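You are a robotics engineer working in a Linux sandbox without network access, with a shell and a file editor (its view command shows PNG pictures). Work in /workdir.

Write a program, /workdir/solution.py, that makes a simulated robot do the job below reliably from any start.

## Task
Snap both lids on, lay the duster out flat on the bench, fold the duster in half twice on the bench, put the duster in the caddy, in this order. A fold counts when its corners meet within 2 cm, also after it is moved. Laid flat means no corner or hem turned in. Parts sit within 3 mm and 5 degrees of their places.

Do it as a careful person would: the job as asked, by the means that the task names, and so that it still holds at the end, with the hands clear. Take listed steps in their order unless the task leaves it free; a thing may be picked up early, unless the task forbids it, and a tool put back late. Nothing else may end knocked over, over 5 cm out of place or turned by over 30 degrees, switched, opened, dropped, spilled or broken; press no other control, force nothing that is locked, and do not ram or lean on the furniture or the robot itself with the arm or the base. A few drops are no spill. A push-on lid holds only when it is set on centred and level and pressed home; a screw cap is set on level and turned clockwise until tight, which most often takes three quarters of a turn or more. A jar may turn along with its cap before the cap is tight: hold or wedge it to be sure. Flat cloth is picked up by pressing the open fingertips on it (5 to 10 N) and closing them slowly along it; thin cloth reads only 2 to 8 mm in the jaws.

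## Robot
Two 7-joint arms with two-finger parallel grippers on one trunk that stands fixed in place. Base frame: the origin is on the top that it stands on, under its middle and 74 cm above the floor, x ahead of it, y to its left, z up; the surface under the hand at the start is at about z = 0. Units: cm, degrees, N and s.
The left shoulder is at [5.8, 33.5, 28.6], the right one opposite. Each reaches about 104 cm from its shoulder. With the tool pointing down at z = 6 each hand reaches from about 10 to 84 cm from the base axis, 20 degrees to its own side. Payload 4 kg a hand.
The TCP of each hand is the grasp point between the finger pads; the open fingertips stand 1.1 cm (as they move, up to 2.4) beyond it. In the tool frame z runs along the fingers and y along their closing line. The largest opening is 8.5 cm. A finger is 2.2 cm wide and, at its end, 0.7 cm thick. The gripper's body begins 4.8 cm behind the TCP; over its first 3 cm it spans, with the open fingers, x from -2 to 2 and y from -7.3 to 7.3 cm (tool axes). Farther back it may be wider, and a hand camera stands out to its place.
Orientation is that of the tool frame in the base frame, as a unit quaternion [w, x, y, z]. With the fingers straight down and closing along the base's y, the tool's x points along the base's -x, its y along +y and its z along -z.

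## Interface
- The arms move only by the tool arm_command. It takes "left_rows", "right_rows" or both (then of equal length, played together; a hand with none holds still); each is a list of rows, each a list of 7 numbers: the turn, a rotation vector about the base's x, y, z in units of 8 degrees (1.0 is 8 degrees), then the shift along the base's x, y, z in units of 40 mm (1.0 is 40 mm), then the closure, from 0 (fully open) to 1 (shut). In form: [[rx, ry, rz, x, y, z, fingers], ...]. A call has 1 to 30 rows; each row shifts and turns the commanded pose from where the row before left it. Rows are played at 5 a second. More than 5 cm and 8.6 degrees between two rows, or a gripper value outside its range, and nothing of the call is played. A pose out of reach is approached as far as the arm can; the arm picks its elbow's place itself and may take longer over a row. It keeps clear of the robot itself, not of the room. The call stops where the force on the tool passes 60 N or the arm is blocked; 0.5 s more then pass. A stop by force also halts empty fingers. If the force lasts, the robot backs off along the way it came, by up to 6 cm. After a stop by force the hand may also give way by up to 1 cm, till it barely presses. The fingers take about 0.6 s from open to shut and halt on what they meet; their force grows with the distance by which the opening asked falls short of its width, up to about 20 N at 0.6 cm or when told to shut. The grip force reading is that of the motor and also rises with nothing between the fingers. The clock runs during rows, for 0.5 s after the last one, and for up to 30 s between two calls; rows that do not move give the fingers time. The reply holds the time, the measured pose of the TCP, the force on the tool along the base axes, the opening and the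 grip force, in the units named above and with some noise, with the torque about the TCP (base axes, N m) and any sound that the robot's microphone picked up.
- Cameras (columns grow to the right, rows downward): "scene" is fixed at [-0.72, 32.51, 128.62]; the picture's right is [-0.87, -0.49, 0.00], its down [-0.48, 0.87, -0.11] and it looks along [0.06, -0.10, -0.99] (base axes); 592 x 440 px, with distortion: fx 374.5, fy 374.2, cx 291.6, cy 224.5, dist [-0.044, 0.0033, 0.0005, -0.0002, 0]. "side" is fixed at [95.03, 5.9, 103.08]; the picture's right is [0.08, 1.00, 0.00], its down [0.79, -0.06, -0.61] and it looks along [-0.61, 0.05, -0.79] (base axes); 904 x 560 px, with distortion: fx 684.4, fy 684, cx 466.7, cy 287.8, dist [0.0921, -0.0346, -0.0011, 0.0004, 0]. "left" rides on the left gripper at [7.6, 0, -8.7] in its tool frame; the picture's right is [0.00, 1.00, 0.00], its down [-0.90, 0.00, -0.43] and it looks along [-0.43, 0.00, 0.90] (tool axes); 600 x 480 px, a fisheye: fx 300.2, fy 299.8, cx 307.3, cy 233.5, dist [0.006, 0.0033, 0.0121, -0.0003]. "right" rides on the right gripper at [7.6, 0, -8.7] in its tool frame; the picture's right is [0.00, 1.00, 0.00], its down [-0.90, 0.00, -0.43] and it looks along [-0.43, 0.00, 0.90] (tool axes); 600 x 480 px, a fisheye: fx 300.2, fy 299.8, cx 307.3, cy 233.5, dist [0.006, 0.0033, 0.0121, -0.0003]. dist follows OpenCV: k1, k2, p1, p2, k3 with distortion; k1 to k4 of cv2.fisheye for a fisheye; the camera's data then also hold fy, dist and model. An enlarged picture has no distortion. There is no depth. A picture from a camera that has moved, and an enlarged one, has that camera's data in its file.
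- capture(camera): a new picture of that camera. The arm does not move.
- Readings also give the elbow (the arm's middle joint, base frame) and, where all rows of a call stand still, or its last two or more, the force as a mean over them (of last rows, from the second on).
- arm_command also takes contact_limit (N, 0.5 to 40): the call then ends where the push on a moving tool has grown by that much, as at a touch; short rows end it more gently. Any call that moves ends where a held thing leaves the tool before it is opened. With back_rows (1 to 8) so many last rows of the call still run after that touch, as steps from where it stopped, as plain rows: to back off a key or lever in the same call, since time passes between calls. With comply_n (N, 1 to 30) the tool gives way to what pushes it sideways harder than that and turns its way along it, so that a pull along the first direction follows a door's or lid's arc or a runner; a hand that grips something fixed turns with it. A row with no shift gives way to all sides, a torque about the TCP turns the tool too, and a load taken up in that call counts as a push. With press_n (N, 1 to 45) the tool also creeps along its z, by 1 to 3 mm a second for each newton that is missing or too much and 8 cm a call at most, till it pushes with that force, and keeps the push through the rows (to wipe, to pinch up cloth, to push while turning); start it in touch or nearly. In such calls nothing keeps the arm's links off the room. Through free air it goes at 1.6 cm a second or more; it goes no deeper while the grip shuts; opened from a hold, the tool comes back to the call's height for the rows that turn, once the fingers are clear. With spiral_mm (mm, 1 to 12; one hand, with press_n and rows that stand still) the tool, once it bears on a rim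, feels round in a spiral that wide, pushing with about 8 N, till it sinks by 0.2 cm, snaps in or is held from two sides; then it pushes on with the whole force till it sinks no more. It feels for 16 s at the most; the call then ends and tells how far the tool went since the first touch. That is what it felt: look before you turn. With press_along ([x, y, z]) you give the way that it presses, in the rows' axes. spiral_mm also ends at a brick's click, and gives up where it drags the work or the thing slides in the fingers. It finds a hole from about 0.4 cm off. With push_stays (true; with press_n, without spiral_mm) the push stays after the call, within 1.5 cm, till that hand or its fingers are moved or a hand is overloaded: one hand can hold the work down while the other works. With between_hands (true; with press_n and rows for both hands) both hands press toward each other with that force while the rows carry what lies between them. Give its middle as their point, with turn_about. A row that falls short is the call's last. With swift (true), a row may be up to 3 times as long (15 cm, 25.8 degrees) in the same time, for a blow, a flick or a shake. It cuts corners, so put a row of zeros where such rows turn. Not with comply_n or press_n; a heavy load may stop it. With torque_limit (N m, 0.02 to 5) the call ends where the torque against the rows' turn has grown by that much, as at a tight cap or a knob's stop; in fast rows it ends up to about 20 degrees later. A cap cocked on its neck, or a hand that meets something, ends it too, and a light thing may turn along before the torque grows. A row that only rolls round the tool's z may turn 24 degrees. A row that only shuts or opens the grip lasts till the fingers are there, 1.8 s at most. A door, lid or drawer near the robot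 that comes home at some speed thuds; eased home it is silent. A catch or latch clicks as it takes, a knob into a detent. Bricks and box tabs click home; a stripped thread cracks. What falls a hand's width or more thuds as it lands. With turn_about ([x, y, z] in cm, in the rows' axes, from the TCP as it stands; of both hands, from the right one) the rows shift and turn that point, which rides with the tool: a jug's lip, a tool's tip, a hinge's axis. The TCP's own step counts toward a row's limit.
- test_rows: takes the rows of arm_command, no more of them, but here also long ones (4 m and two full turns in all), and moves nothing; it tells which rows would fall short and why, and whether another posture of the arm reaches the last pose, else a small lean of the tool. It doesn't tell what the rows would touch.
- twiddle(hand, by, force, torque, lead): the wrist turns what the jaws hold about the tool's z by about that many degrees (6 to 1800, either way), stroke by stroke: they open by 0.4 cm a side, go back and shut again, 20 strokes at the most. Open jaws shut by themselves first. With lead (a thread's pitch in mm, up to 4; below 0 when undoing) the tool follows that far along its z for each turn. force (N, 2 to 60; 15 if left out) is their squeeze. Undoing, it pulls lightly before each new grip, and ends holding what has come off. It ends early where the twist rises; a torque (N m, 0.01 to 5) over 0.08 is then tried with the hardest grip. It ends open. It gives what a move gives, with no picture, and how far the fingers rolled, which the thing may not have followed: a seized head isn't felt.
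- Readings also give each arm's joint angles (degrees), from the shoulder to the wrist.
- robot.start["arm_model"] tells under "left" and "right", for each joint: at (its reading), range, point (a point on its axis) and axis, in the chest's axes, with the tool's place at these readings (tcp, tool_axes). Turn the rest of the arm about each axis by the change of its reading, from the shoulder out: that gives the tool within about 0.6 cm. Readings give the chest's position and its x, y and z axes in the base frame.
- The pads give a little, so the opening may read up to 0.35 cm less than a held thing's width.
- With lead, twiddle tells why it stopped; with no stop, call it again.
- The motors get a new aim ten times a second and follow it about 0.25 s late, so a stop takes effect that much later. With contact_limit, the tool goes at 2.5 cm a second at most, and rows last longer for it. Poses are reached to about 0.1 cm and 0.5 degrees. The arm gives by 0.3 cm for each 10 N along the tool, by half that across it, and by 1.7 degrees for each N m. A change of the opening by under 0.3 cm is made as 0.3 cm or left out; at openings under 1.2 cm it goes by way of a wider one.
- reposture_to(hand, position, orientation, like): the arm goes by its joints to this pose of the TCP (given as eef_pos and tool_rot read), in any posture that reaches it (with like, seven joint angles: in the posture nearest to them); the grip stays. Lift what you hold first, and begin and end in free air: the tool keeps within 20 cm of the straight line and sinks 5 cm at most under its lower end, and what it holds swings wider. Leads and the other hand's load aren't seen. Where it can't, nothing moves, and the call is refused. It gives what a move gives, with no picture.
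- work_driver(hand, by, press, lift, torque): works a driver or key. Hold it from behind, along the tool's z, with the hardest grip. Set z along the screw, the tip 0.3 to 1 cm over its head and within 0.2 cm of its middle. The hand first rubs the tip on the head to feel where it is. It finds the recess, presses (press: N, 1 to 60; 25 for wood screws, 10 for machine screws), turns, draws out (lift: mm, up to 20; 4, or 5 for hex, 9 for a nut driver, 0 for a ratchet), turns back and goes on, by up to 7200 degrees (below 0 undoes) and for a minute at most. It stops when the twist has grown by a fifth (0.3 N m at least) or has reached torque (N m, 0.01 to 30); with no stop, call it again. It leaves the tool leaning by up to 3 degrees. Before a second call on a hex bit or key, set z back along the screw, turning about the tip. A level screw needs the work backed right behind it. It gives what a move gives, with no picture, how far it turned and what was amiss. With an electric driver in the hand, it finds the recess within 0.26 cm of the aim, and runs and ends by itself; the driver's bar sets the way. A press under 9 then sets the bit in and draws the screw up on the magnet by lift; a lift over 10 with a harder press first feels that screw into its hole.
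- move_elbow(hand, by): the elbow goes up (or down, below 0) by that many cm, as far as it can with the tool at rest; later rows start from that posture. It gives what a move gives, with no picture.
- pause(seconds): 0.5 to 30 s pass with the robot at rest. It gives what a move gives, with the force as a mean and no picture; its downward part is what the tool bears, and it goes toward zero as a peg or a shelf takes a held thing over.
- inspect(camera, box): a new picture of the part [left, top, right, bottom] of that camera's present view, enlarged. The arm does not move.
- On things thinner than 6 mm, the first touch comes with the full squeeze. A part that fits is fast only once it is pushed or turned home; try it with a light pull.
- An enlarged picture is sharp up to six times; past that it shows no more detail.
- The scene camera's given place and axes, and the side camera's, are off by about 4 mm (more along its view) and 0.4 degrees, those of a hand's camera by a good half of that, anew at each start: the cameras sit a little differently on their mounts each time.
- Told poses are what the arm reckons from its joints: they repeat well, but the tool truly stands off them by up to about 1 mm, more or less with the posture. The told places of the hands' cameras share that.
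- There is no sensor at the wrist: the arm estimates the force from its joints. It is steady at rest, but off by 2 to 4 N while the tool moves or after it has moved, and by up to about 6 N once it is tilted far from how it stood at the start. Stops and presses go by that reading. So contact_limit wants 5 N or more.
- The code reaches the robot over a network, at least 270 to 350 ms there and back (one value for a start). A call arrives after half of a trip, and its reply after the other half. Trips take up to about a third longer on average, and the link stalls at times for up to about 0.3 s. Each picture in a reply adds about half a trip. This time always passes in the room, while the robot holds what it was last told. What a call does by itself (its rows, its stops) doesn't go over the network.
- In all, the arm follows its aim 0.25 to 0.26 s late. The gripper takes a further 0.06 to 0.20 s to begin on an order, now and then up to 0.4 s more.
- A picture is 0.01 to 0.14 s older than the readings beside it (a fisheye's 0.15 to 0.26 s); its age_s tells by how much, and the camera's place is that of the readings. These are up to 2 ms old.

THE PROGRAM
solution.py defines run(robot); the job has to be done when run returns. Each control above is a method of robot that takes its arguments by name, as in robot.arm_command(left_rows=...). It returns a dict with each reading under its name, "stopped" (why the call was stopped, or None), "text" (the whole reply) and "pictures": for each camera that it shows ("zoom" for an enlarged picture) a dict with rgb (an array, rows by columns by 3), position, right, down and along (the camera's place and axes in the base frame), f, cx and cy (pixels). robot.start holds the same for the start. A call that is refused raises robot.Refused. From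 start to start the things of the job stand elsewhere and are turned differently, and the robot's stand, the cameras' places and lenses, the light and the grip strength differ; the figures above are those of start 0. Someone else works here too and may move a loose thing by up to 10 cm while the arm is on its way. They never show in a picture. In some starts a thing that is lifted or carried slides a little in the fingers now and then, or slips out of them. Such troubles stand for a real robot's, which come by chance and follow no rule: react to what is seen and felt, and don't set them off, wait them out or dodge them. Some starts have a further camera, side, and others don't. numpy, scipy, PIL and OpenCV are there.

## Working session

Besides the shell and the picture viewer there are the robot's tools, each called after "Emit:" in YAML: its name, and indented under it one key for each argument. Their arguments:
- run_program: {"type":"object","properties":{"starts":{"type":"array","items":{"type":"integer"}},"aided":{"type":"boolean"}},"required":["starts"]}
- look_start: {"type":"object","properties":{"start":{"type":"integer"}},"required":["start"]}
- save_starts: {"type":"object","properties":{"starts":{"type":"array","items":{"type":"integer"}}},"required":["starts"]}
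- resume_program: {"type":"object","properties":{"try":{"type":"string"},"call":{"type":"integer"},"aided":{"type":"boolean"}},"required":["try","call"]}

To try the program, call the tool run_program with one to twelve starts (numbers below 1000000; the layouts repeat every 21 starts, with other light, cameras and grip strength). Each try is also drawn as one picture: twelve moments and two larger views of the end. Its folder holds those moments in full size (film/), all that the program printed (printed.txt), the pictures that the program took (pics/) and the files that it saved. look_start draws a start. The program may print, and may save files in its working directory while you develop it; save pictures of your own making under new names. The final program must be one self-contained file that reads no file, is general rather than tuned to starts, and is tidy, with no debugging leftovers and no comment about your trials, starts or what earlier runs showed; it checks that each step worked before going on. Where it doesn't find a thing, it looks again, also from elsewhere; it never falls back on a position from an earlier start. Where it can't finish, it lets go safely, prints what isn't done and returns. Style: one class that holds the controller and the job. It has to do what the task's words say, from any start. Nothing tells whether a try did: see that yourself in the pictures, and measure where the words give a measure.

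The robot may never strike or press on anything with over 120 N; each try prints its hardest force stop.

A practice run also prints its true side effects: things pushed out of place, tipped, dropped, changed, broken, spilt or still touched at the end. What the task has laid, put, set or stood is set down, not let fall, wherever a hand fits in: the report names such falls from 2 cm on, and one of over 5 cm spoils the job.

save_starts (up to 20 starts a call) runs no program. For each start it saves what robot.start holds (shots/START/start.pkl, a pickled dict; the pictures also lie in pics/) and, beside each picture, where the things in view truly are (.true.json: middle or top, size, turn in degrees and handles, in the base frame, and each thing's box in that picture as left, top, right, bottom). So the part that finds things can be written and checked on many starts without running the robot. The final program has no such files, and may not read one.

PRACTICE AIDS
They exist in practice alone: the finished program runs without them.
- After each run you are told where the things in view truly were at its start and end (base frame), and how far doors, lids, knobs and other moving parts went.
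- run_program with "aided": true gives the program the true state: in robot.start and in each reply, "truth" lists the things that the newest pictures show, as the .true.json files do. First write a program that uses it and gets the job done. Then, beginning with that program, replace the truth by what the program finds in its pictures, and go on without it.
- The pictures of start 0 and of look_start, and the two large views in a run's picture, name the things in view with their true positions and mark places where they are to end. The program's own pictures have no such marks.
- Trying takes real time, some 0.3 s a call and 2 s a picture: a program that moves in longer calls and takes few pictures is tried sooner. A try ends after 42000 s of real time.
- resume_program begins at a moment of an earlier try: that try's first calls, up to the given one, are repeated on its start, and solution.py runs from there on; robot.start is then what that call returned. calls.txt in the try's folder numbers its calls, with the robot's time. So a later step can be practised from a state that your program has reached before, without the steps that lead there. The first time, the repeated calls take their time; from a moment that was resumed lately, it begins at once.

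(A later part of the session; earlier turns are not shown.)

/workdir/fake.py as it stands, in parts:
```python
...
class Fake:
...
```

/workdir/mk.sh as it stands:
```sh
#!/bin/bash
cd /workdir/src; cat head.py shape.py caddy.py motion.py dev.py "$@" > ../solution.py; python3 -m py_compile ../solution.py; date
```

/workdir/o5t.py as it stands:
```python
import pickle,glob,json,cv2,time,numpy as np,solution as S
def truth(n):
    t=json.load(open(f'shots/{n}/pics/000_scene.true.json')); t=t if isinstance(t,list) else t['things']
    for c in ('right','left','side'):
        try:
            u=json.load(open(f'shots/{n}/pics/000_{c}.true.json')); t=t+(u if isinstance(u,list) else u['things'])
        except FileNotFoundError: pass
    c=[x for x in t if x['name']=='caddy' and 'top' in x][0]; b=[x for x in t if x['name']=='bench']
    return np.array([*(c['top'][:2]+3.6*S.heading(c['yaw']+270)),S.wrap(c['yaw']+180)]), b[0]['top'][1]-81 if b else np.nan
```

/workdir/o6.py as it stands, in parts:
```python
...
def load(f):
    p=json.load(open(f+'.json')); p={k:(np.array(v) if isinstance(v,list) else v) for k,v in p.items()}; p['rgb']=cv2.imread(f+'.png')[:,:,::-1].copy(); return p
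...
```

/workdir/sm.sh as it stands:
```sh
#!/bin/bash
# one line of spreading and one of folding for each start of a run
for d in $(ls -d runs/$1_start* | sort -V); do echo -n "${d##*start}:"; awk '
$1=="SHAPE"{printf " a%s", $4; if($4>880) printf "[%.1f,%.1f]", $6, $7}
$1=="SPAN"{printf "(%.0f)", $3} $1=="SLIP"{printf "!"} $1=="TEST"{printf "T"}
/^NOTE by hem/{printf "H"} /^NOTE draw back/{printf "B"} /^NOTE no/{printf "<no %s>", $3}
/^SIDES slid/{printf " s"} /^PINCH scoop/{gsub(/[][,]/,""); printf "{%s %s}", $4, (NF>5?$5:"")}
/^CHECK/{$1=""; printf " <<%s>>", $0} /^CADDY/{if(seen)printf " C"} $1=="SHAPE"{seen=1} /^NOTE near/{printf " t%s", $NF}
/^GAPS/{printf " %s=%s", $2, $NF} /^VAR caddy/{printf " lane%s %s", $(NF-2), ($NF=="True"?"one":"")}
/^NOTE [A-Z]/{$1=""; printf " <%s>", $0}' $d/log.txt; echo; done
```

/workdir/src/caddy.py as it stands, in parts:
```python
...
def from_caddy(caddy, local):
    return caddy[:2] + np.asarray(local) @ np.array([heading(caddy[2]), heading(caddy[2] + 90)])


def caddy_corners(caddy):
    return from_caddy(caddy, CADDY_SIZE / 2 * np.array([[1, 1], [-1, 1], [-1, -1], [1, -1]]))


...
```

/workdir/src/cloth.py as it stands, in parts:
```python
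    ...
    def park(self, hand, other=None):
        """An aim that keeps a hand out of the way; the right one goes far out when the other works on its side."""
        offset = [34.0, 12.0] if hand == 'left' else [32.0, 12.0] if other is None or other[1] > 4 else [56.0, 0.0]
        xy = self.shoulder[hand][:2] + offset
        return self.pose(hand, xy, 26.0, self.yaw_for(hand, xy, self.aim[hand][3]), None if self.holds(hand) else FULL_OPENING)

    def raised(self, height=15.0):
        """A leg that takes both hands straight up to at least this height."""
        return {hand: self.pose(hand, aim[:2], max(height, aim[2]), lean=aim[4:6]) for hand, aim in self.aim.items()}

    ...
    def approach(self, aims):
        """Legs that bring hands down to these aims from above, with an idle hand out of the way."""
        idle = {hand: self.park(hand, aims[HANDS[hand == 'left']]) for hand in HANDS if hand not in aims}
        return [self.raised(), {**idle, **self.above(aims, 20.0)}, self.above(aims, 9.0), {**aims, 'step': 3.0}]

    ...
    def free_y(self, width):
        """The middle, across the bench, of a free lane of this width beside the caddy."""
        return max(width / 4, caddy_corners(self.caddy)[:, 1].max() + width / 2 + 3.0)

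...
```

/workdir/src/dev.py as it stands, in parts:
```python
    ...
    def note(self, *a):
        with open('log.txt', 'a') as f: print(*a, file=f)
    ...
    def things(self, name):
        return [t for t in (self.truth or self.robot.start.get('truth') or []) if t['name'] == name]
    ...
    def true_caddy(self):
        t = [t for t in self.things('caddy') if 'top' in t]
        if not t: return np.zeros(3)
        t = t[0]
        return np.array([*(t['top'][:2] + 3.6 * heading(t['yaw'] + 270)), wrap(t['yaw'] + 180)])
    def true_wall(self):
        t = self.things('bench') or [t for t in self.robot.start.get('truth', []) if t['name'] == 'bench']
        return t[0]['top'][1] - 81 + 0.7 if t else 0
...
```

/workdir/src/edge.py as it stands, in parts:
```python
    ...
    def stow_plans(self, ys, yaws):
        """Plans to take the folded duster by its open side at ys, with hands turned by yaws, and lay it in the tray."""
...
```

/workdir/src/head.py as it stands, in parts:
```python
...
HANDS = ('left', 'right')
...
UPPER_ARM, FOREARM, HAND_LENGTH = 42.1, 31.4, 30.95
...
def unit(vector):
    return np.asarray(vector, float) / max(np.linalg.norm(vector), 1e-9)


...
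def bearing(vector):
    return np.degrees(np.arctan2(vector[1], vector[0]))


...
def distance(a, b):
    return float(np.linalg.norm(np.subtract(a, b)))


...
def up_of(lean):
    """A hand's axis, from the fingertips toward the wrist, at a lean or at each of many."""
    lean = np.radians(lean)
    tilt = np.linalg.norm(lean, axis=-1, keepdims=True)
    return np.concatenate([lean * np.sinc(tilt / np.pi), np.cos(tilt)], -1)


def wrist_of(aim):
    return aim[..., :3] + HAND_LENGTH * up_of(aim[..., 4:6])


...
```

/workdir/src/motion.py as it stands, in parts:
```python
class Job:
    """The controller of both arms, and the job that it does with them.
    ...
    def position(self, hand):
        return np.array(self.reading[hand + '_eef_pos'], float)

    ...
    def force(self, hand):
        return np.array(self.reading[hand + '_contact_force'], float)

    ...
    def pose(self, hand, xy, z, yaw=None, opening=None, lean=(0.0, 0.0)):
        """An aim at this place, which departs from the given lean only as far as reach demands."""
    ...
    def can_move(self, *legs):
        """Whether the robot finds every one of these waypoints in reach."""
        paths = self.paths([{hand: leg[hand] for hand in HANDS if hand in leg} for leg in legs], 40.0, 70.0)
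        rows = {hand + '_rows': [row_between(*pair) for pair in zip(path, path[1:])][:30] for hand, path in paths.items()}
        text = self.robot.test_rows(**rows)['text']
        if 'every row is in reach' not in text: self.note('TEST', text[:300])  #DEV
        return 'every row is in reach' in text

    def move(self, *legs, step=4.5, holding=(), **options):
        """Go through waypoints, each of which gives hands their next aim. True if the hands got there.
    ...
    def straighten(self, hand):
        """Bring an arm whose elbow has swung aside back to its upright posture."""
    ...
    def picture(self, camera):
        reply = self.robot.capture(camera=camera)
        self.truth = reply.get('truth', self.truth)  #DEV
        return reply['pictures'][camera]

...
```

```bash
cd /workdir && ./sm.sh 069; cat > o12.py <<'E'
import numpy as np, solution as S, pickle, sys, time
from o5t import truth
import fake
def job(n):
    J=S.Job(fake.Fake(n,[])); J.note=lambda *a:None
    c,w=truth(n); J.caddy=c; J.wall=min(w+0.7+1.4-0.7, S.caddy_corners(c)[:,1].min()); J.front_edge=56.5
    return J,c,w
if __name__=='__main__':
  for n in range(21):
    J,c,w=job(n)
    y=J.free_y(15.6); ys={'left':y+7.8-1.9,'right':y-7.8+1.9}
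    tray=S.from_caddy(c,S.TRAY_MIDDLE)
    s=f'{n:2d} caddy {c.round(0)} tray {tray.round(0)} wall {w:.0f} y {y:.0f}'
    t=time.time()
    for yaws in ((-90.0, 90.0), (90.0, 90.0), (-90.0, -90.0)):
        P=sorted(filter(None,J.stow_plans(ys,yaws)),key=lambda p:p['cost'])
        turns={}
        for p in P: turns.setdefault(round(p['turn']),round(p['cost']))
        s+=f'\n     {yaws} {len(P)} {turns}'
    print(s, round(time.time()-t,1))
E
python3 o12.py
```

```text
21: a174 a303(16) a320B a333(18) a421(31) a548(29) a580 a294(16) a341(24) a923[1.4,3.8](29) a891[0.8,3.3]H{0.21 0.21} a991[0.9,0.7] s{0.21 0.21} t1.8 t1.0 fold1=1.3 << 1 0.62>> s{0.29 0.29} t2.0 t2.0 fold2=1.4 << 2 0.35>> sT{0.44 0.44}! << stow None>> a241 a193(30) a299(28) a475(29) a432(30) a413 a360(28) a459(22)! a215 a360(18) a636B a705(29) a878H{0.21 0.21} a985[0.8,0.8] s{0.23 0.21} t1.5 t1.2 fold1=0.7 << 1 0.54>> s{0.29 0.31} t2.0 t2.3 fold2=1.1 << 2 0.32>> sT{0.47 0.44}! << stow None>> a164 a426(17) a654(29) a852H{0.21 0.21} a994[1.0,0.7] s{0.21 0.16} t1.5 t1.2 fold1=1.4 << 1 0.79>> s{0.29 0.29} t2.0 t2.0 fold2=1.7 << 2 0.52>> sT{0.39 0.44}! << stow None>>
22: a188 a398 a420(24) a747(28) a878H{0.19 0.19} a1006[0.8,0.8] s{0.15 0.28} t1.0 t1.8 fold1=1.5 << 1 0.78>> s{0.31 0.25} t2.0 t2.0 fold2=1.4 << 2 0.67>> s{0.4 0.43} hang=0.8 < Caddy gone at hang> << stow None>> a163 a440(30) a795H{0.19 0.0} < Caddy gone> C C a804B a816(30) a796H{0.19 0.0} a930[7.6,5.6]B a940[7.3,5.3](27) a888[0.6,4.2]H{0.19 0.87} a1013[0.8,1.1]H{0.19 0.25} a1015[0.6,1.0] s{0.15 0.87}{0.15 0.84}{0.15 0.87} t1.0 t1.8 fold1=1.4 << 1 0.82>> s{0.25 0.25} t2.0 t2.0 fold2=0.8 << 2 0.58>> s{0.4 0.43} hang=1.0 laid=1.0 stow=1.3 << stow (np.float64(1.85), np.True_, array([15.9, 13.7, 16.2, 13.8]))>> a232B < Caddy gone> C a222 a198 a213(15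) a381(16) a376(23) a411 a282 a359(32) a398B a402(17) a485(15) a626(26) a900[1.4,7.4](29) a891[1.4,2.9]! a445 a415(14) a415(18) a589(15) a578(18) a877B a890[5.1,3.7](30) a873(27) a803H{0.28 0.19} a914[1.6,2.6](28) a746(25) a837(29) a758(29) a852H{0.19 0.19} a1002[1.4,1.0](31)!
25: a206 a347 a434(14) a541(27) a743(26) a831H{0.76 0.2} a997[0.8,0.6] s{0.16 0.16} t1.1 t1.5 fold1=0.7 << 1 0.84>> s{0.36 0.28} t2.1 t2.2 fold2=0.6 << 2 0.49>> sTTTTTTTT
26: a180 a320(18) a649(27) a727(30) a1020[1.9,1.4]H{0.19 0.19} a1029[0.6,1.1]B a1030[0.5,1.2]H{0.24 0.19} a1034[0.9,1.1]B a1035[0.8,1.2](31) a1016[1.5,1.4]H{0.19 0.16} a1025[1.1,1.0]B a1032[1.2,1.2]H{0.19 0.27} a1025[0.9,1.0] s{0.19 0.16} t1.0 t1.0 fold1=1.4 << 1 1.31>> a517(30) a510H{0.84 0.27} a514H{0.27 0.27} a552(30) a538(30) a490(30) a482(30) a398 a456(28) a881[1.5,4.3]H{0.16 0.16} a1022[1.4,1.1]B a1022[1.5,1.1](30) a919[1.0,3.4]H{0.16 0.19} a1030[1.0,1.5]B a1030[0.8,1.4]H{0.19 0.16} a1024[0.6,1.0]B a1026[0.7,1.1] s{0.19 0.16}! << 1 None>> a264 a438(14) a346T(33) a325(22) a699(29) a875(30) a999[0.9,0.9] s{0.0 0.16}{0.0 0.16}{0.0 0.16}{0.0 0.16} << 1 None>>
27: a204 a243(19) a458B a668(30) a850H{0.19 0.19} a987[0.6,0.5] s{0.15 0.19} t1.0 t1.4 fold1=0.6 << 1 0.52>> s{0.27 0.27} t2.8 t2.8 fold2=0.7 << 2 0.33>> s{0.42 0.42} hang=0.5 laid=0.5 stow=0.6 << stow (np.float64(0.59), np.True_, array([15. , 15.3, 15.6, 16.1]))>> C
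29: a250 a289(23) a730(27) a861H{0.2 0.2} a1002[1.0,0.8]H{0.2 0.2} a1001[0.5,0.7] s{0.2 0.2} t1.0 t1.0 fold1=0.5 << 1 0.99>> s{0.29 0.29} t2.0 t2.0 fold2=0.8 << 2 0.42>> s{0.43 0.43} hang=0.7 laid=0.6 stow=1.2 << stow (np.float64(0.47), np.True_, array([15.2, 16.1, 15.5, 15.6]))>> C
32: a182 a237(18) a596(29) a874H{0.2 0.2} a976[0.7,0.5] s{0.2 0.2} t1.8 t1.2 fold1=0.9 << 1 0.36>> s{0.28 0.32} t2.5 t2.0 fold2=1.5 << 2 0.34>> s{0.43 0.43} hang=1.1 laid=1.1 stow=1.3 << stow (np.float64(0.36), np.True_, array([15.5, 15.8, 15.2, 15.8]))>> C
34: a192 a366(14) a630(27) a853H{0.2 0.2} a970[0.8,0.6] s{0.2 0.2} t1.0 t1.5 fold1=0.3 << 1 0.42>> s{0.28 0.32} t2.5 t2.1 fold2=1.3 << 2 0.21>> s{0.44 0.44} hang=0.5 laid=0.4 stow=1.0 << stow (np.float64(0.54), np.True_, array([15.6, 15.7, 15.4, 16.1]))>> C
35: a177 a354(17) a553(28) a779(29)! a340 a500(17) a764(30) a876H{0.2 0.2} a981[0.7,0.4] s{0.2 0.2} t1.1 t1.7 fold1=0.8 << 1 0.57>> s{0.28 0.28} t2.5 t2.5 fold2=0.6 << 2 0.16>> s{0.43 0.43} hang=0.3 laid=0.3 stow=0.6 << stow (np.float64(0.63), np.True_, array([15. , 16. , 15.3, 15.3]))>> C
36: a242 a376T a403 a403(14) a439(19) a556 a404(13) a340(24) a845(29) a861(29) a841H{0.2 0.2} a984[1.4,0.9](30) a856(29) a785(30) a871H{0.87 0.2} a988[0.7,0.5] s{0.17 0.25} t1.0 t1.7 fold1=1.2 << 1 0.63>> s{0.28 0.28} t2.5 t2.4 fold2=0.9 << 2 0.5>> s{0.39 0.39} hang=0.5 < Caddy gone at hang> << stow None>> a170 a308(15) a327(21) a372B a380(15) a262 a320 a348(24) a739(21) a916[2.4,1.6](25) a823(30) a858(30) a800(29) a733(29) a687(30) a630(29) a805H{0.2 0.2} a987[1.7,1.2](29) a871(28) a858H{0.2 0.25} a985[1.1,0.7](29) a863(27) a729(26) a811(28) a828(28) a826H{0.2 0.2} a983[0.8,0.6] s{0.2 0.2} t1.0 t1.0 fold1=0.7 << 1 0.78>> s{0.28 0.28} t2.7 t2.8 fold2=2.0 << 2 0.51>> s{0.45 0.53} hang=1.9 < Caddy gone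 at hang> << stow None>> a136 a265(28) a543(26) a701(23) a746(25) a777(29) a871(28) a871H{0.2 0.2} a986[1.3,0.9](29) a867(29) a860H{0.2 0.2} a985[0.7,0.5] s{0.17 0.17} t1.0 t1.0 fold1=0.7 << 1 0.49>> s{0.28 0.25} t2.8 t2.8 fold2=1.2 << 2 0.48>> s{0.45 0.45} hang=0.6 < Caddy gone at hang> << stow None>>
38: a181 a306(17) a336(15) a358(38) a518(29) a848H{0.2 0.16} a998[0.6,0.5]B a1000[0.6,0.7] s{0.16 0.16} t1.0 t1.0 fold1=0.4 << 1 0.89>> s{0.24 0.24} t2.0 t2.0 fold2=0.9 << 2 0.55>> s{0.36 0.4} hang=0.8 laid=0.7 stow=0.8 << stow (np.float64(0.4), np.True_, array([16. , 15.8, 15.6, 15.4]))>> C
41: a171 a312 a381(26) a307(25) a569 a304 a366(14) a634(24) a820(29) a928[1.0,1.6]H{0.16 0.2} a979[0.6,0.5] s{0.2 0.2} t2.0 t1.2 fold1=0.7 << 1 0.79>> s{0.32 0.24} t2.7 t2.4 fold2=1.9 << 2 0.32>> s{0.4 0.44} hang=1.4 laid=1.5 stow=1.7 << stow (np.float64(0.47), np.True_, array([15.9, 15.6, 16.1, 15.5]))>> C
 0 caddy [ 35. -26.  28.] tray [ 36. -29.] wall -46 y 5
     (-90.0, 90.0) 0 {}
     (90.0, 90.0) 46 {28: 35, 20: 38, 36: 39, 12: 43, 44: 44}
     (-90.0, -90.0) 12 {-62: 58} 5.8
 1 caddy [ 40. -26.  89.] tray [ 43. -26.] wall -56 y 4
     (-90.0, 90.0) 12 {-1: 20}
     (90.0, 90.0) 56 {-1: 38, 89: 41, 81: 44, 97: 46, 73: 47}
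     (-90.0, -90.0) 56 {-1: 38, -91: 41, -83: 44, -99: 46, -75: 47} 14.0
 2 caddy [ 28. -17. -86.] tray [ 25. -17.] wall -46 y 8
     (-90.0, 90.0) 0 {}
     (90.0, 90.0) 44 {4: 38, 94: 41, 86: 44, 78: 48}
     (-90.0, -90.0) 44 {-86: 40, -78: 44, -94: 45, -70: 47} 10.4
 3 caddy [ 29. -32.  97.] tray [ 33. -31.] wall -56 y 4
     (-90.0, 90.0) 1 {7: 49}
     (90.0, 90.0) 44 {7: 39, 97: 42, 89: 45, 81: 48}
     (-90.0, -90.0) 47 {-83: 47, -91: 48, -99: 50, 7: 54, -75: 58, -67: 70} 8.9
 4 caddy [ 31. -25. -72.] tray [ 28. -26.] wall -46 y 4
     (-90.0, 90.0) 0 {}
     (90.0, 90.0) 14 {18: 40, 92: 49}
     (-90.0, -90.0) 44 {-72: 47, -80: 49, -88: 51, -64: 60, -56: 69} 5.6
 5 caddy [ 29. -17. -92.] tray [ 26. -17.] wall -46 y 8
     (-90.0, 90.0) 11 {-2: 19}
     (90.0, 90.0) 56 {-2: 38, 88: 41, 80: 44, 96: 45, 72: 47}
     (-90.0, -90.0) 43 {-2: 38, -92: 41, -84: 44, -76: 48} 12.0
 6 caddy [ 32. -20. -28.] tray [ 30. -23.] wall -46 y 11
     (-90.0, 90.0) 37 {-28: 17, -20: 19, -12: 22, -36: 52}
     (90.0, 90.0) 49 {-28: 40, -12: 43, -20: 43, 62: 44, -36: 70}
     (-90.0, -90.0) 46 {-28: 40, -12: 43, -20: 43, -36: 47, -44: 54} 12.2
 7 caddy [ 32. -23.   7.] tray [ 32. -26.] wall -46 y 5
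     (-90.0, 90.0) 17 {-1: 17, -9: 22, 7: 42}
     (90.0, 90.0) 58 {7: 33, 15: 37, -1: 39, 23: 42, 97: 48, -9: 48}
     (-90.0, -90.0) 29 {-1: 39, -9: 48, -83: 50, 7: 50} 9.4
 8 caddy [ 33. -27.  48.] tray [ 36. -29.] wall -46 y 4
     (-90.0, 90.0) 12 {-42: 46}
     (90.0, 90.0) 58 {48: 37, 40: 40, 56: 41, 32: 43, 64: 46, -42: 66}
     (-90.0, -90.0) 12 {-42: 66} 6.7
 9 caddy [ 36. -22.  16.] tray [ 37. -26.] wall -46 y 7
     (-90.0, 90.0) 8 {0: 21, 8: 29}
     (90.0, 90.0) 46 {16: 33, 8: 37, 24: 38, 32: 43, 0: 43}
     (-90.0, -90.0) 20 {0: 43, 8: 47, -74: 49} 7.0
10 caddy [ 33. -19.  55.] tray [ 36. -22.] wall -46 y 11
     (-90.0, 90.0) 12 {-35: 24}
     (90.0, 90.0) 58 {55: 37, 47: 41, 63: 42, 39: 44, -35: 46, 71: 47}
     (-90.0, -90.0) 12 {-35: 46} 8.0
11 caddy [ 31. -24. 171.] tray [ 31. -21.] wall -46 y 4
     (-90.0, 90.0) 45 {-9: 14, -1: 17, -17: 18, -25: 23, 7: 53}
     (90.0, 90.0) 58 {-9: 33, -1: 36, -17: 39, 7: 41, -25: 45, 81: 46}
     (-90.0, -90.0) 57 {-9: 33, -1: 36, -17: 39, -25: 45, -99: 48, 7: 64} 15.6
12 caddy [ 34. -23. 159.] tray [ 35. -20.] wall -46 y 7
     (-90.0, 90.0) 45 {-21: 15, -13: 18, -29: 20, -5: 21, -37: 37}
     (90.0, 90.0) 57 {-21: 35, -13: 37, -5: 40, -29: 41, 69: 45, -37: 63}
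     (-90.0, -90.0) 46 {-21: 35, -13: 37, -5: 40, -29: 41, -37: 47} 14.5
13 caddy [ 31. -30. 165.] tray [ 32. -26.] wall -56 y 4
     (-90.0, 90.0) 46 {-15: 14, -7: 17, -23: 19, 1: 21, -31: 26}
     (90.0, 90.0) 58 {-15: 33, -7: 37, -23: 38, 1: 40, -31: 43, 75: 45}
     (-90.0, -90.0) 46 {-15: 33, -7: 37, -23: 38, 1: 40, -31: 43} 13.8
14 caddy [  33.  -35. -152.] tray [ 32. -32.] wall -56 y 4
     (-90.0, 90.0) 4 {-62: 52}
     (90.0, 90.0) 50 {28: 35, 20: 38, 36: 39, 12: 41, 44: 44, -62: 74}
     (-90.0, -90.0) 12 {-62: 69} 5.8
15 caddy [ 32. -35.  78.] tray [ 35. -36.] wall -56 y 4
     (-90.0, 90.0) 12 {-12: 31}
     (90.0, 90.0) 58 {78: 40, 70: 43, 86: 44, -12: 45, 62: 47, 94: 49}
     (-90.0, -90.0) 23 {-12: 45, -94: 52, -86: 64} 7.3
16 caddy [ 32. -13. 122.] tray [ 35. -11.] wall -46 y 17
     (-90.0, 90.0) 0 {}
     (90.0, 90.0) 12 {32: 41}
     (-90.0, -90.0) 46 {-58: 38, -50: 41, -66: 42, -42: 44, -74: 47} 7.8
17 caddy [ 33. -20.   4.] tray [ 33. -24.] wall -46 y 7
     (-90.0, 90.0) 29 {4: 13, -4: 17, -12: 22}
     (90.0, 90.0) 58 {4: 32, 12: 37, -4: 38, 20: 42, -12: 45, 94: 47}
     (-90.0, -90.0) 41 {4: 32, -4: 38, -12: 45, -86: 47} 12.8
18 caddy [ 29. -35.   1.] tray [ 29. -39.] wall -51 y 4
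     (-90.0, 90.0) 18 {-7: 60, 1: 62, -15: 75}
     (90.0, 90.0) 49 {17: 61, 9: 65, 1: 73, -7: 83, -15: 87, 91: 88}
     (-90.0, -90.0) 18 {1: 62, -7: 65, -15: 82} 6.1
19 caddy [ 39. -18.  82.] tray [ 43. -19.] wall -46 y 8
     (-90.0, 90.0) 12 {-8: 20}
     (90.0, 90.0) 58 {-8: 39, 82: 40, 74: 43, 90: 45, 66: 46, 98: 50}
     (-90.0, -90.0) 44 {-8: 39, -98: 42, -90: 45, -82: 48} 13.7
20 caddy [ 34. -20.  22.] tray [ 35. -24.] wall -46 y 10
     (-90.0, 90.0) 2 {6: 21}
     (90.0, 90.0) 46 {22: 34, 14: 37, 30: 39, 6: 40, 38: 44}
     (-90.0, -90.0) 14 {6: 40, -68: 49} 7.4
```

```bash
cd /workdir && grep -n -B3 -A12 "^TEST" runs/069_start21/log.txt | cut -c1-520 | head -70; echo ------; grep "^TEST" runs/069_start25/log.txt | cut -c1-400
```

```text
342-  . t=709.0 (1582s) L [44.4, 5.2, 35.0] y-180 l0 F[0, 0, 0] w8.53 g0.1 R [38.0, -21.0, 26.1] y-270 l0 F[0, 0, -2] w8.53 g0.1 
343-DUSTER slid own [[57.6, -2.4, -1.1], [57.4, -2.6, 1.0], [58.4, -2.4, 0.6], [58.3, -2.2, 0.4]] open 0.24 top 1.7 sides 2.1 1.1 0.3 1.7 diag 1.9 1.2
344-SIDES slid [[42.5, -2.1], [58.1, -2.4], [58.0, 13.4], [42.7, 13.7]]
345:TEST left hand would fall short: row 11 (row 11: the arm would meet the other arm; short by 2.0 cm and 5.0 degrees; another posture of the arm reaches the last pose)
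346-PLAN cost 37 line 90 turn 28 swing 28 span 12.0 way 28
347-  . t=720.9 (1595s) L [56.8, 11.6, 6.6] y-270 l32 F[2, 0, 1] w8.53 g0.0 R [56.8, -0.7, 6.7] y-270 l32 F[-2, 0, 1] w8.53 g0.2 
348-  . t=729.7 (1614s) L [56.9, 12.0, 3.4] y-270 l32 F[1, 1, 1] w0.44 g18.9 R [57.0, -1.0, 3.6] y-270 l32 F[-3, 0, 4] w0.44 g24.5 
349-  . t=731.2 (1620s) L [56.9, 12.0, 3.4] y-270 l32 F[1, 1, 1] w0.44 g18.5 R [57.0, -1.0, 3.6] y-270 l32 F[-3, -1, 4] w0.44 g24.1 
350-DUSTER shut own [[56.6, -2.3, 2.5], [56.4, -2.5, 2.6], [56.7, -2.2, 3.0], [56.7, -2.2, 2.8]] open 0.23 top 3.1 sides 0.3 0.6 0.2 0.3 diag 0.5 0.5
351-PINCH scoop 0 [0.44, 0.44] [16, -16]
352-  . t=742.2 (1667s) L [26.9, -25.3, 24.2] y-244 l11 F[34, 22, -13] w0.44 g18.8 OFF3.4 R [29.0, -37.4, 25.2] y-244 l17 F[-34, -18, 13] w0.44 g23.7 OFF0.9 
353-SLIP ['left', 'right'] [False, False, False, False, False, False, False]
354-  . t=745.0 (1679s) L [27.5, -25.4, 23.3] y-235 l4 F[-1, 1, 0] w0.39 g18.2 R [29.6, -37.7, 24.8] y-248 l6 F[-1, 2, 0] w0.44 g23.9 stops so far: 1, the hardest at 74 N | stopped in row 1 (right hand): the force on the tool passed its limit at 74 N (the readings are from after the stop) (hand on the other arm); the commanded pose is now the measured one
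355-  . t=747.7 (1685s) L [27.7, -25.4, 23.3] y-233 l4 F[0, 0, 0] w8.48 g0.0 R [29.7, -37.7, 24.8] y-251 l10 F[-1, 1, 0] w8.48 g0.1 stops so far: 1, the hardest at 74 N
356-CHECK stow None
357-REPOSTURE left [-28.0, 10.6, -10.2, 104.1, 2.3, 65.5, 69.9] clock: 754.0
--
721-  . t=1479.2 (3456s) L [44.6, 5.1, 35.0] y-180 l0 F[0, 1, 0] w8.53 g0.0 R [38.0, -21.0, 26.0] y-270 l0 F[-1, 0, 1] w8.53 g0.0 stops so far: 1, the hardest at 74 N
722-DUSTER slid own [[58.3, -2.3, -0.7], [58.1, -1.7, -0.5], [58.7, -2.2, 0.4], [58.3, -2.1, 0.6]] open 0.26 top 1.5 sides 0.7 1.2 0.5 1.3 diag 1.2 1.2
723-SIDES slid [[42.5, 13.7], [42.7, -2.1], [58.1, -2.2], [58.1, 13.8]]
724:TEST left hand would fall short: row 11 (row 11: the arm would meet the other arm; short by 2.1 cm and 5.0 degrees; another posture of the arm reaches the last pose)
725-PLAN cost 35 line 90 turn 28 swing 28 span 12.1 way 28
726-  . t=1490.9 (3471s) L [56.8, 12.0, 6.6] y-270 l31 F[1, 0, 1] w8.53 g0.2 R [56.6, -0.4, 6.7] y-270 l32 F[-1, 2, 1] w8.53 g0.1 stops so far: 1, the hardest at 74 N
727-  . t=1498.4 (3497s) L [56.9, 12.2, 3.4] y-270 l31 F[1, 1, 1] w0.47 g5.5 R [56.8, -0.9, 3.5] y-270 l32 F[-2, 0, 3] w0.44 g14.8 stops so far: 1, the hardest at 74 N
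728-  . t=1499.8 (3505s) L [56.9, 12.2, 3.5] y-270 l31 F[1, 1, 1] w0.47 g6.1 R [56.8, -0.9, 3.5] y-270 l32 F[-2, 0, 2] w0.44 g15.3 stops so far: 1, the hardest at 74 N
729-DUSTER shut own [[56.7, -2.0, 2.9], [56.6, -1.6, 3.0], [56.7, -2.1, 3.3], [56.6, -1.9, 3.3]] open 0.24 top 3.5 sides 0.4 0.6 0.2 0.4 diag 0.4 0.4
730-PINCH scoop 0 [0.47, 0.44] [14, -16]
731-  . t=1507.0 (3550s) L [35.0, -13.2, 24.7] y-243 l15 F[1, -1, 1] w0.47 g5.6 R [37.5, -25.2, 24.4] y-243 l22 F[0, 4, -2] w0.44 g15.1 the right upper arm leant on something, up to 50 N | hardest press of base, trunk or arm so far: 42 N | stops so far: 2, the hardest at 74 N | stopped in row 24 (right hand): the arm was blocked (upper arm on something outside); the commanded pose is now the measured one
732-SLIP ['left', 'right'] [False, False, False, False, False, False, False]
733-  . t=1510.9 (3569s) L [37.1, 19.1, 4.0] y-253 l21 F[1, 0, 5] w0.47 g6.5 R [39.2, 7.0, 4.2] y-253 l20 F[-1, 3, 2] w0.44 g14.9 the right upper arm leant on something, up to 9 N | hardest press of base, trunk or arm so far: 42 N | stops so far: 2, the hardest at 74 N
734-  . t=1514.0 (3584s) L [37.1, 19.1, 4.0] y-253 l21 F[0, -1, 1] w8.53 g0.1 R [39.2, 6.9, 4.0] y-253 l20 F[-2, 1, -1] w8.53 g0.1 hardest press of base, trunk or arm so far: 42 N | stops so far: 2, the hardest at 74 N
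735-CHECK stow None
736-  . t=1518.2 (3590s) L [44.8, 5.9, 35.1] y-180 l0 F[-1, 0, -1] w8.53 g0.2 R [38.0, -21.1, 26.1] y-253 l0 F[-1, 2, -2] w8.53 g0.0 hardest press of base, trunk or arm so far: 42 N | stops so far: 2, the hardest at 74 N
--
900-  . t=1860.8 (4254s) L [44.5, 5.0, 34.9] y-180 l0 F[0, 1, 1] w8.53 g0.0 R [38.0, -21.0, 26.0] y-270 l0 F[-1, 1, -1] w8.53 g0.0 hardest press of base, trunk or arm so far: 42 N | stops so far: 2, the hardest at 74 N
901-DUSTER slid own [[58.0, -2.7, 0.8], [57.4, -2.4, 0.6], [57.8, -2.3, -0.2], [57.1, -2.5, 1.4]] open 0.27 top 1.6 sides 0.7 0.9 1.8 1.1 diag 1.1 0.9
902-SIDES slid [[42.2, -2.2], [57.8, -2.5], [57.8, 13.5], [42.2, 13.8]]
903:TEST left hand would fall short: row 11 (row 11: the arm would meet the other arm; short by 2.0 cm and 5.0 degrees; another posture of the arm reaches the last pose)
904-PLAN cost 35 line 90 turn 28 swing 28 span 12.2 way 28
905-  . t=1872.5 (4267s) L [56.6, 11.8, 6.7] y-270 l31 F[1, 0, 0] w8.53 g0.1 R [56.6, -0.7, 6.7] y-270 l32 F[-2, 1, 2] w8.53 g0.0 hardest press of base, trunk or arm so far: 42 N | stops so far: 2, the hardest at 74 N
906-  . t=1880.2 (4282s) L [56.8, 12.0, 3.5] y-270 l31 F[0, 1, 0] w0.39 g18.6 R [56.8, -1.1, 3.5] y-270 l32 F[-2, 0, 4] w0.44 g24.3 hardest press of base, trunk or arm so far: 42 N | stops so far: 2, the hardest at 74 N
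907-  . t=1881.7 (4290s) L [56.8, 12.0, 3.5] y-270 l31 F[0, 1, 0] w0.39 g18.6 R [56.8, -1.1, 3.5] y-270 l32 F[-2, 0, 4] w0.44 g24.1 hardest press of base, trunk or arm so far: 42 N | stops so far: 2, the hardest at 74 N
908-DUSTER shut own [[56.8, -2.4, 3.5], [56.5, -2.2, 2.7], [56.6, -2.0, 2.8], [56.4, -2.3, 3.1]] open 0.24 top 3.5 sides 0.9 0.2 0.5 0.6 diag 0.8 0.4
909-PINCH scoop 0 [0.39, 0.44] [14, -16]
910-  . t=1891.3 (4340s) L [27.6, -24.2, 24.0] y-243 l15 F[25, 5, -12] w0.47 g20.5 OFF6.2 R [29.6, -36.7, 25.0] y-243 l22 F[-25, 0, 12] w0.44 g23.4 OFF1.5 left hand out of reach, approached as far as the arm can: row 29 (row 29: the arm would meet the other arm; short by 2.0 cm and 5.0 degrees) | hardest press of base, trunk or arm so far: 42 N | stops so far: 2, the hardest at 74 N
911-SLIP ['left', 'right'] [False, False, False, False, False, False, False]
912-  . t=1895.6 (4364s) L [36.1, 17.3, 9.2] y-239 l2 F[0, -5, 1] w0.44 g19.3 R [38.4, 5.0, 10.8] y-249 l8 F[-1, 7, 0] w0.44 g23.5 hardest press of base, trunk or arm so far: 42 N | stops so far: 3, the hardest at 89 N | stopped in row 17 (left hand): the force on the tool passed its limit at 89 N (the readings are from after the stop) (hand on the other arm); the commanded pose is now the measured one
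913-  . t=1899.3 (4373s) L [36.2, 17.2, 9.3] y-240 l5 F[0, 1, 0] w8.53 g0.0 R [38.4, 5.0, 10.8] y-245 l9 F[-1, 3, 1] w8.53 g0.0 hardest press of base, trunk or arm so far: 42 N | stops so far: 3, the hardest at 89 N
914-CHECK stow None
915-  . t=1901.9 (4374s) L [40.1, 45.5, 26.0] y-240 l0 F[-1, 1, 0] w8.53 g0.0 R [37.9, -21.2, 25.9] y-245 l0 F[0, 2, -2] w8.53 g0.1 hardest press of base, trunk or arm so far: 42 N | stops so far: 3, the hardest at 89 N
------
TEST left hand would fall short: row 11, 12 (row 11: the arm would meet the other arm; short by 1.1 cm and 0.0 degrees; another posture of the arm reaches the last pose)
TEST left hand would fall short: row 12, 13 (row 12: the arm would meet the other arm; short by 4.1 cm and 0.0 degrees; another posture of the arm reaches the last pose)
TEST left hand would fall short: row 11, 12, 13 (row 11: the arm would meet the other arm; short by 5.4 cm and 3.0 degrees; another posture of the arm reaches the last pose)
TEST left hand would fall short: row 11, 12 (row 11: the arm would meet the other arm; short by 1.9 cm and 1.0 degrees; another posture of the arm reaches the last pose)
TEST right hand would fall short: row 16, 17, 18 (row 16: joint 4 at its end (1 is at the shoulder); short by 7.8 cm and 44.0 degrees; another posture of the arm reaches the last pose)
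TEST right hand would fall short: row 16, 17, 18 (row 16: joint 4 at its end (1 is at the shoulder); short by 7.5 cm and 40.0 degrees; another posture of the arm reaches the last pose)
TEST right hand would fall short: row 16, 17, 18 (row 16: joint 4 at its end (1 is at the shoulder); short by 7.6 cm and 40.0 degrees; another posture of the arm reaches the last pose)
TEST right hand would fall short: row 16, 17 (row 16: joint 4 at its end (1 is at the shoulder); short by 6.3 cm and 35.0 degrees; another posture of the arm reaches the last pose)
```

```bash
cd /workdir && grep -n "VAR caddy\|'one'\|one=" -r src src_old1 src_old2 | cut -c1-260; grep -l "VAR caddy.*True" runs/*/log.txt | head -30; ls runs | sed 's/_.*//' | uniq -c | tail -32 | tr '\n' ' '
```

```text
src/y7.py:2:    var = dict(tries=20, corner=1.0, hem=1.1, one=False, skip=0, shift=0.0, lead=2.0, pat=0.15, patall=False, film=False, stow=True,
src/y7.py:13:        if V['one'] is None: V['one'] = bool(int(os.path.basename(os.getcwd()).split('start')[1]) % 2)
src/y7.py:14:        self.note('VAR caddy', self.caddy.round(1), 'lane', round(self.free_y(SIDE), 1), 'one', V['one'])
src/old/cloth_old.py:117:        def both(centre, z, span, done=1.0):
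src_old1/old/cloth_old.py:117:        def both(centre, z, span, done=1.0):
src_old2/y7.py:2:    var = dict(tries=20, corner=1.0, hem=1.1, one=False, skip=0, shift=0.0, lead=2.0, pat=0.15, patall=False, film=False, stow=True,
src_old2/y7.py:13:        if V['one'] is None: V['one'] = bool(int(os.path.basename(os.getcwd()).split('start')[1]) % 2)
src_old2/y7.py:14:        self.note('VAR caddy', self.caddy.round(1), 'lane', round(self.free_y(SIDE), 1), 'one', V['one'])
src_old2/old/cloth_old.py:117:        def both(centre, z, span, done=1.0):
runs/058_start13/log.txt
runs/060_start19/log.txt
runs/060_start3/log.txt
runs/060_start7/log.txt
runs/060_start9/log.txt
      1 038       1 039       1 040       1 041       1 042       1 043       1 044       1 045       1 046       1 047       1 048       1 049       1 050       1 051       1 052       1 053       1 054       1 055       1 056       1 057       1 058       1 059      12 060       1 061       1 062       1 063       1 064       1 065       1 066      12 067      12 068      12 069 
```

```bash
cd /workdir && for f in runs/058_start13 runs/060_start19 runs/060_start3 runs/060_start7 runs/060_start9; do echo $f; grep -E "^(GAPS|PINCH|SLIP|PLAN|CHECK|VAR)" $f/log.txt | tail -7 | cut -c1-220; ls $f | tail -8 | tr '\n' ' '; echo; done; cat src/y7.py
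```

```text
runs/058_start13
VAR {'skip': 1, 'one': True, 'film': True}
VAR caddy [ 30.9 -29.9 165. ] lane 7.8 one True
PINCH scoop 1 [0.15, 0.2] [0, -2]
GAPS fold1 along [-0.5  0.1  0.2  0.3] across [ 15.4  15.6 -15.6 -15.4] z [0.8 0.3 0.1 0.2] top 1.0 max 0.8
PINCH scoop 2 [1.03, 0.24] [-2, -10]
GAPS fold2 along [-0.2 -0.2 -0.1  0.6] across [ 0.1 -0.5  0.1  0.1] z [0.5 0.3 1.4 1.5] top 2.0 max 1.6
v09_corner.pkl v09_corner.png v10_corner.pkl v10_corner.png v12_fold2.pkl v12_fold2.png v13_slid.pkl v13_slid.png 
runs/060_start19
PINCH scoop 2 [0.2, 0.28] [0, -14]
GAPS fold2 along [ 2.6 -8.4  3.1  2.8] across [-3.8 10.5 -1.8 -4.8] z [0.6 0.3 0.2 1.2] top 2.1 max 18.9
PLAN cost 4 line 90 turn -8 swing -8 span 0.0 way 172
PINCH scoop 4 [0.35] [-26]
GAPS hang along [ 4.8  0.6  0.3 -5.7] across [ 2.6 -4.8  2.6 -0.4] z [23.1  9.5 25.5 22.7] top 25.5 max 17.6
GAPS laid along [ 6.1 -8.7  3.8 -1.1] across [ 3.5 -4.6  2.8 -1.6] z [0.8 3.1 4.9 1.9] top 4.9 max 17.1
GAPS stow along [ 6.  -9.6  5.2 -1.5] across [ 5.4 -5.3  2.3 -2.4] z [0.7 3.1 1.6 2.2] top 4.5 max 19.0
v15_slid.pkl v15_slid.png v16_slid.pkl v16_slid.png v17_plan.pkl v17_plan.png v18_stow.pkl v18_stow.png 
runs/060_start3
PINCH scoop 2 [0.3, 0.22] [-2, -10]
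GAPS fold2 along [-0.3  0.1  0.5 -0.2] across [-0.5 -0.5  0.9  0.1] z [1.  1.  0.7 0.7] top 2.5 max 1.6
PLAN cost 4 line 90 turn 7 swing 7 span 0.0 way 7
PINCH scoop 4 [0.44] [-20]
GAPS hang along [-1.   1.3 -0.  -0.3] across [-2.9  0.6  1.4  0.9] z [24.2 21.3 23.3 22.6] top 24.2 max 5.1
GAPS laid along [ 0.  -0.4  0.7 -0.3] across [-1.6  2.4  0.3 -1.1] z [2.1 2.1 1.6 1. ] top 3.9 max 4.0
GAPS stow along [-0.2  0.1  0.5 -0.4] across [-1.5  3.  -0.4 -1.1] z [1.4 1.7 1.5 1.3] top 3.7 max 4.5
v29_slid.pkl v29_slid.png v30_slid.pkl v30_slid.png v31_plan.pkl v31_plan.png v32_stow.pkl v32_stow.png 
runs/060_start7
PINCH scoop 2 [0.35, 0.27] [-2, -10]
GAPS fold2 along [-0.2  0.2 -0.4  0.3] across [-0.4  0.4  0.7 -0.6] z [0.3 0.6 1.8 0.1] top 2.0 max 2.2
PLAN cost 0 line 90 turn 7 swing 7 span 0.0 way 7
PINCH scoop 4 [0.43] [-20]
GAPS hang along [ 4.  -4.4 -5.3  5.6] across [-0.8 -0.9  0.   1.7] z [24.  24.1 22.8 22.3] top 24.5 max 11.0
GAPS laid along [ 0.7 -0.3 -1.3  0.9] across [-0.3  0.4  0.1 -0.2] z [3.3 4.6 4.7 1.9] top 4.7 max 3.6
GAPS stow along [ 0.3  0.2 -0.4 -0. ] across [-0.3  0.5  0.3 -0.5] z [1.  1.1 2.1 0.7] top 2.4 max 1.6
v16_slid.pkl v16_slid.png v17_slid.pkl v17_slid.png v18_plan.pkl v18_plan.png v19_stow.pkl v19_stow.png 
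runs/060_start9
PINCH scoop 2 [0.23, 0.23] [0, -14]
GAPS fold2 along [-0.3 -0.4  0.3  0.5] across [ 0.2 -0.3 -0.4  0.5] z [0.6 0.9 0.1 0.3] top 2.3 max 1.3
PLAN cost 0 line 90 turn 16 swing 16 span 0.0 way 16
PINCH scoop 4 [0.52] [-24]
GAPS hang along [ 0.2  0.   0.9 -1. ] across [-1.8 -1.9  2.1  1.6] z [23.7 23.8 22.1 23.1] top 24.1 max 4.4
GAPS laid along [ 0.5  0.5 -0.6 -0.5] across [-3.8 -4.2  5.8  2.1] z [4.2 4.1 0.7 0.7] top 4.2 max 10.6
GAPS stow along [ 1.2  0.8 -0.9 -1.1] across [-3.7 -4.2  5.8  2.1] z [0.9 0.9 0.7 0.7] top 3.5 max 10.2
v14_fold2.pkl v14_fold2.png v15_slid.pkl v15_slid.png v16_plan.pkl v16_plan.png v17_stow.pkl v17_stow.png 

    var = dict(tries=20, corner=1.0, hem=1.1, one=False, skip=0, shift=0.0, lead=2.0, pat=0.15, patall=False, film=False, stow=True,
               iron=((-0.3, 1.8), (2.2, 2.2), (2.4, 3.5), (2.4, 5.0)),
               arc=((0.03, 2.0, 20), (0.15, 6.5, 0), (0.3, 11.0, -30), (0.5, 12.0, -30), (0.88, 4.5, -20)))
    def work(self):
        import os
        n = int(os.path.basename(os.getcwd())[:3])
        V = self.var; V.update(VARS.get(n, {})); self.note('VAR', VARS.get(n))
        self.filming = V['film']; globals()['OVERHANG'] = V.get('ov', OVERHANG)
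        self.truth = self.robot.start['truth']; self.front_edge = 55.5
        if not self.things('caddy') or not self.things('bench'): self.picture('scene')
        self.caddy = self.true_caddy() + [0, V['shift'], 0]; self.wall = self.true_wall()
        if V['one'] is None: V['one'] = bool(int(os.path.basename(os.getcwd()).split('start')[1]) % 2)
        self.note('VAR caddy', self.caddy.round(1), 'lane', round(self.free_y(SIDE), 1), 'one', V['one'])
        near = np.array(self.things('duster')[0]['centre'][:2]) if self.things('duster') else np.array([34., 0])
        outline = self.spread(near) if V['skip'] == 0 else self.see_cloth(near, 0.3)
        if V['patall']:
            c = self.du('before'); o = np.argsort(c[:, 0]); mid = c[:, :2].mean(0)
            for pair in (o[:2], o[2:]):
                pair = pair[np.argsort(-c[pair, 1])]
                spots = {h: c[k, :2] + 0.8 * unit(mid - c[k, :2]) for h, k in zip(HANDS, pair)}
                low = self.tip_poses({h: (spots[h], self.yaw_for(h, spots[h], -90 * SIGN[h])) for h in HANDS}, 0.5, 0.0, stiffness=1.0)
                self.move(*self.approach(low)); self.press(HANDS, 8.0); self.move({'left': self.aim['left'], 'rows': 10}); self.du('pressed')
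                self.move(self.raised(6)); self.du('lifted')
            outline = self.see_cloth(near); self.du('after')
        for layers in (1, 2)[max(0, V['skip'] - 1):]:
            outline = self.fold(outline, layers)
            if outline is None: raise RuntimeError('fold failed')
        if V['shift'] or not V['stow']: return
        self.stow(outline)

VARS = {64: dict(skip=2, film=True), 65: dict(skip=2, ov=2.1), 66: dict(skip=2, ov=3.1)}

def run(robot):
    try:
        Job(robot).work()
    except RuntimeError as error:
        print(error)
```

```bash
cd /workdir && ls runs/069_start21 | grep -v "^v[0-9]\|^l[0-9]"; grep -n "" runs/069_start21/calls.txt | awk 'NR>=258 && NR<=300' | cut -c1-260; python3 - <<'E'
import pickle
s=pickle.load(open('shots/0/start.pkl','rb'))
import pprint; pprint.pprint(s['arm_model'],width=200)
E
```

```text
calls.txt
film
film.png
log.txt
pics
printed.txt
solution.py
258:258 715.6 s test_rows
259:259 720.9 s arm_command
260:260 729.7 s arm_command
261:261 731.2 s arm_command
262:262 742.2 s arm_command
263:263 745.0 s arm_command
264:264 747.7 s arm_command
265:265 754.0 s reposture_to
266:266 757.7 s reposture_to
267:267 761.2 s arm_command
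268:268 761.5 s capture
269:269 762.2 s test_rows
270:270 765.9 s arm_command
271:271 767.0 s arm_command
272:272 768.0 s arm_command
273:273 776.4 s arm_command
274:274 777.6 s arm_command
275:275 782.7 s arm_command
276:276 789.6 s arm_command
277:277 790.9 s arm_command
278:278 795.3 s arm_command
279:279 798.5 s arm_command
280:280 798.8 s capture
281:281 799.6 s test_rows
282:282 804.3 s arm_command
283:283 805.4 s arm_command
284:284 806.5 s arm_command
285:285 807.7 s arm_command
286:286 808.7 s arm_command
287:287 811.6 s arm_command
288:288 812.8 s arm_command
289:289 817.8 s arm_command
290:290 823.2 s arm_command
291:291 830.1 s arm_command
292:292 835.8 s arm_command
293:293 837.2 s arm_command
294:294 840.8 s arm_command
295:295 845.2 s arm_command
296:296 845.5 s capture
297:297 846.7 s test_rows
298:298 853.0 s arm_command
299:299 854.0 s arm_command
300:300 855.0 s arm_command
{'left': {'at': [-18.97, 19.8, 21.34, 91.78, -7.56, 69.78, -138.2],
          'axis': [[0.0, 0.0, -1.0], [-0.325, 0.9457, 0.0], [0.3203, 0.1101, 0.9409], [-0.6265, 0.7696, 0.1232], [0.7003, 0.6252, -0.3446], [-0.6661, 0.7459, -0.0002], [0.0011, 0.0007, -1.0]],
          'point': [[6.0, 33.0, -12.83], [5.83, 33.51, 0.0], [12.36, 36.43, 19.8], [19.49, 38.25, 39.51], [34.49, 50.79, 32.25], [41.92, 57.4, 28.6], [41.95, 57.4, 11.86]],
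          'range': [[-175.0, 175.0], [-126.0, 126.0], [-175.0, 175.0], [2.0, 145.0], [-175.0, 175.0], [-117.0, 117.0], [-175.0, 175.0]],
          'slides': [False, False, False, False, False, False, False],
          'tcp': [41.96, 57.41, -2.35],
          'tool_axes': [[-1.0, 0.0006, -0.0011], [0.0006, 1.0, 0.0007], [0.0011, 0.0007, -1.0]]},
 'right': {'at': [44.86, 23.73, -3.01, 86.42, 1.29, 69.94, 132.01],
           'axis': [[0.0, 0.0, 1.0], [-0.7053, 0.7089, 0.0], [-0.2853, -0.2839, -0.9154], [-0.7384, 0.674, 0.0211], [-0.6276, -0.6984, 0.3439], [-0.7438, 0.6684, 0.0001], [0.0007, 0.0007, 1.0]],
           'point': [[6.0, -33.0, -12.83], [6.38, -33.38, 0.0], [12.83, -27.86, 19.26], [18.36, -21.46, 38.54], [30.97, -6.47, 31.38], [37.61, 0.94, 27.74], [37.58, 0.94, 10.99]],
           'range': [[-175.0, 175.0], [-126.0, 126.0], [-175.0, 175.0], [2.0, 145.0], [-175.0, 175.0], [-117.0, 117.0], [-175.0, 175.0]],
           'slides': [False, False, False, False, False, False, False],
           'tcp': [37.57, 0.93, -3.21],
           'tool_axes': [[-1.0, -0.0012, 0.0007], [-0.0012, 1.0, -0.0007], [-0.0007, -0.0007, -1.0]]}}
```

```bash
cd /workdir && cat > src/y10.py <<'E'

    var = dict(tries=30, corner=1.0, hem=1.1, lead=2.0, pat=0.15, miss=0.0, tab2=1.0, rounds=3, slack=1.2, lids_only=False)
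    def setup(self):
        pass
    def upright(self, hand, aim):
        w = wrist_of(aim) - self.shoulder[hand]; span = np.linalg.norm(w)
        lift = np.arcsin(w[2] / span) + np.arccos(np.clip((span**2 + UPPER_ARM**2 - FOREARM**2) / (2*span*UPPER_ARM), -1, 1))
        return self.shoulder[hand] + UPPER_ARM * np.array([*(np.cos(lift) * unit(w[:2])), np.sin(lift)])
    def gap(self, aims, elbows):
        P = [np.vstack([np.linspace(self.shoulder[h], elbows[h], 12), np.linspace(elbows[h], wrist_of(aims[h]), 12), np.linspace(wrist_of(aims[h]), wrist_of(aims[h]) - 17*up_of(aims[h][4:6]), 6)]) for h in HANDS]
        D = np.linalg.norm(P[0][:, None] - P[1][None], axis=2)
        return round(D[:24, :].min(), 1) if False else (round(min(D[:21].min(), D[:, :21].min()), 1), round(D[23, 23], 1))
    def state(self, tag):
        el = {h: np.array(self.reading[h + '_elbow']) for h in HANDS}; up = {h: self.upright(h, self.aim[h]) for h in HANDS}
        self.note('ST', tag, self.reading['clock'], 'off', [(el[h] - up[h]).round().astype(int).tolist() for h in HANDS], 'gap true', self.gap(self.aim, el), 'upright', self.gap(self.aim, up),
                  'F', [int(np.linalg.norm(self.force(h))) for h in HANDS], 'err', [round(distance(self.aim[h][:3], self.position(h)), 1) for h in HANDS], [np.round(self.reading[h + '_joint angles']).astype(int).tolist() for h in HANDS])
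    def erect(self):
        for h in HANDS:
            try: self.reading = self.robot.move_elbow(hand=h, by=15)
            except self.robot.Refused as e: self.note('REFUSED', e); continue
            ex = [l for l in self.reading['text'].split('\n') if not l.startswith(('left_', 'right_', 'chest', 'clock', 'right joints', 'left joints'))]
            self.note('  elbow', h, ex)
    def rehearse(self):
        import os
        start = int(os.path.basename(os.getcwd()).split('start')[1]); each = start > 20
        self.truth = self.robot.start['truth']; self.front_edge = 56.5
        if not self.things('caddy') or not self.things('bench'): self.picture('scene')
        self.caddy = self.true_caddy(); self.wall = min(self.true_wall() + 0.7, caddy_corners(self.caddy)[:, 1].min())
        y = self.free_y(15.6); ys = {'left': y + 5.9, 'right': y - 5.9}
        plans = {}
        for yaws in ((-90.0, 90.0), (90.0, 90.0), (-90.0, -90.0)):
            for p in sorted(filter(None, self.stow_plans(ys, yaws)), key=lambda p: p['cost']):
                plans.setdefault((yaws, round(p['turn'] / 30), round(bearing(p['lay']['way']) / 60)), p)
        for key, p in sorted(plans.items(), key=lambda kp: kp[1]['cost'])[:6]:
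            self.note('PLAN', key[0], 'turn', round(p['turn']), 'way', round(bearing(p['lay']['way'])), 'cost', round(p['cost']))
            for h in HANDS: self.straighten(h)
            self.move(self.raised(25), {h: self.park(h) for h in HANDS})
            self.move(*self.approach(p['lift'][0])); self.state('begin'); self.erect(); self.state('erect')
            self.note('  whole', self.can_move(*p['lift'], *p['legs'], *p['off']))
            done = [p['lift'][0]]
            for k, leg in enumerate([*p['lift'][1:], *p['legs'], p['off'][3], p['off'][-1]]):
                if not self.can_move(leg): break
                ok = self.move({**leg, 'step': 3.0}); self.state(k)
                if not ok: break
                if each and k in (1, 3, 5, 7, 9): self.erect(); self.state('erect')
            self.move(self.raised(22)); self.move({'left': self.pose('left', [40, 15], 24)})

def run(robot):
    Job(robot).rehearse()
E
./mk.sh cloth.py lids.py edge.py top.py y10.py
```

```text
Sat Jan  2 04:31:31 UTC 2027
```

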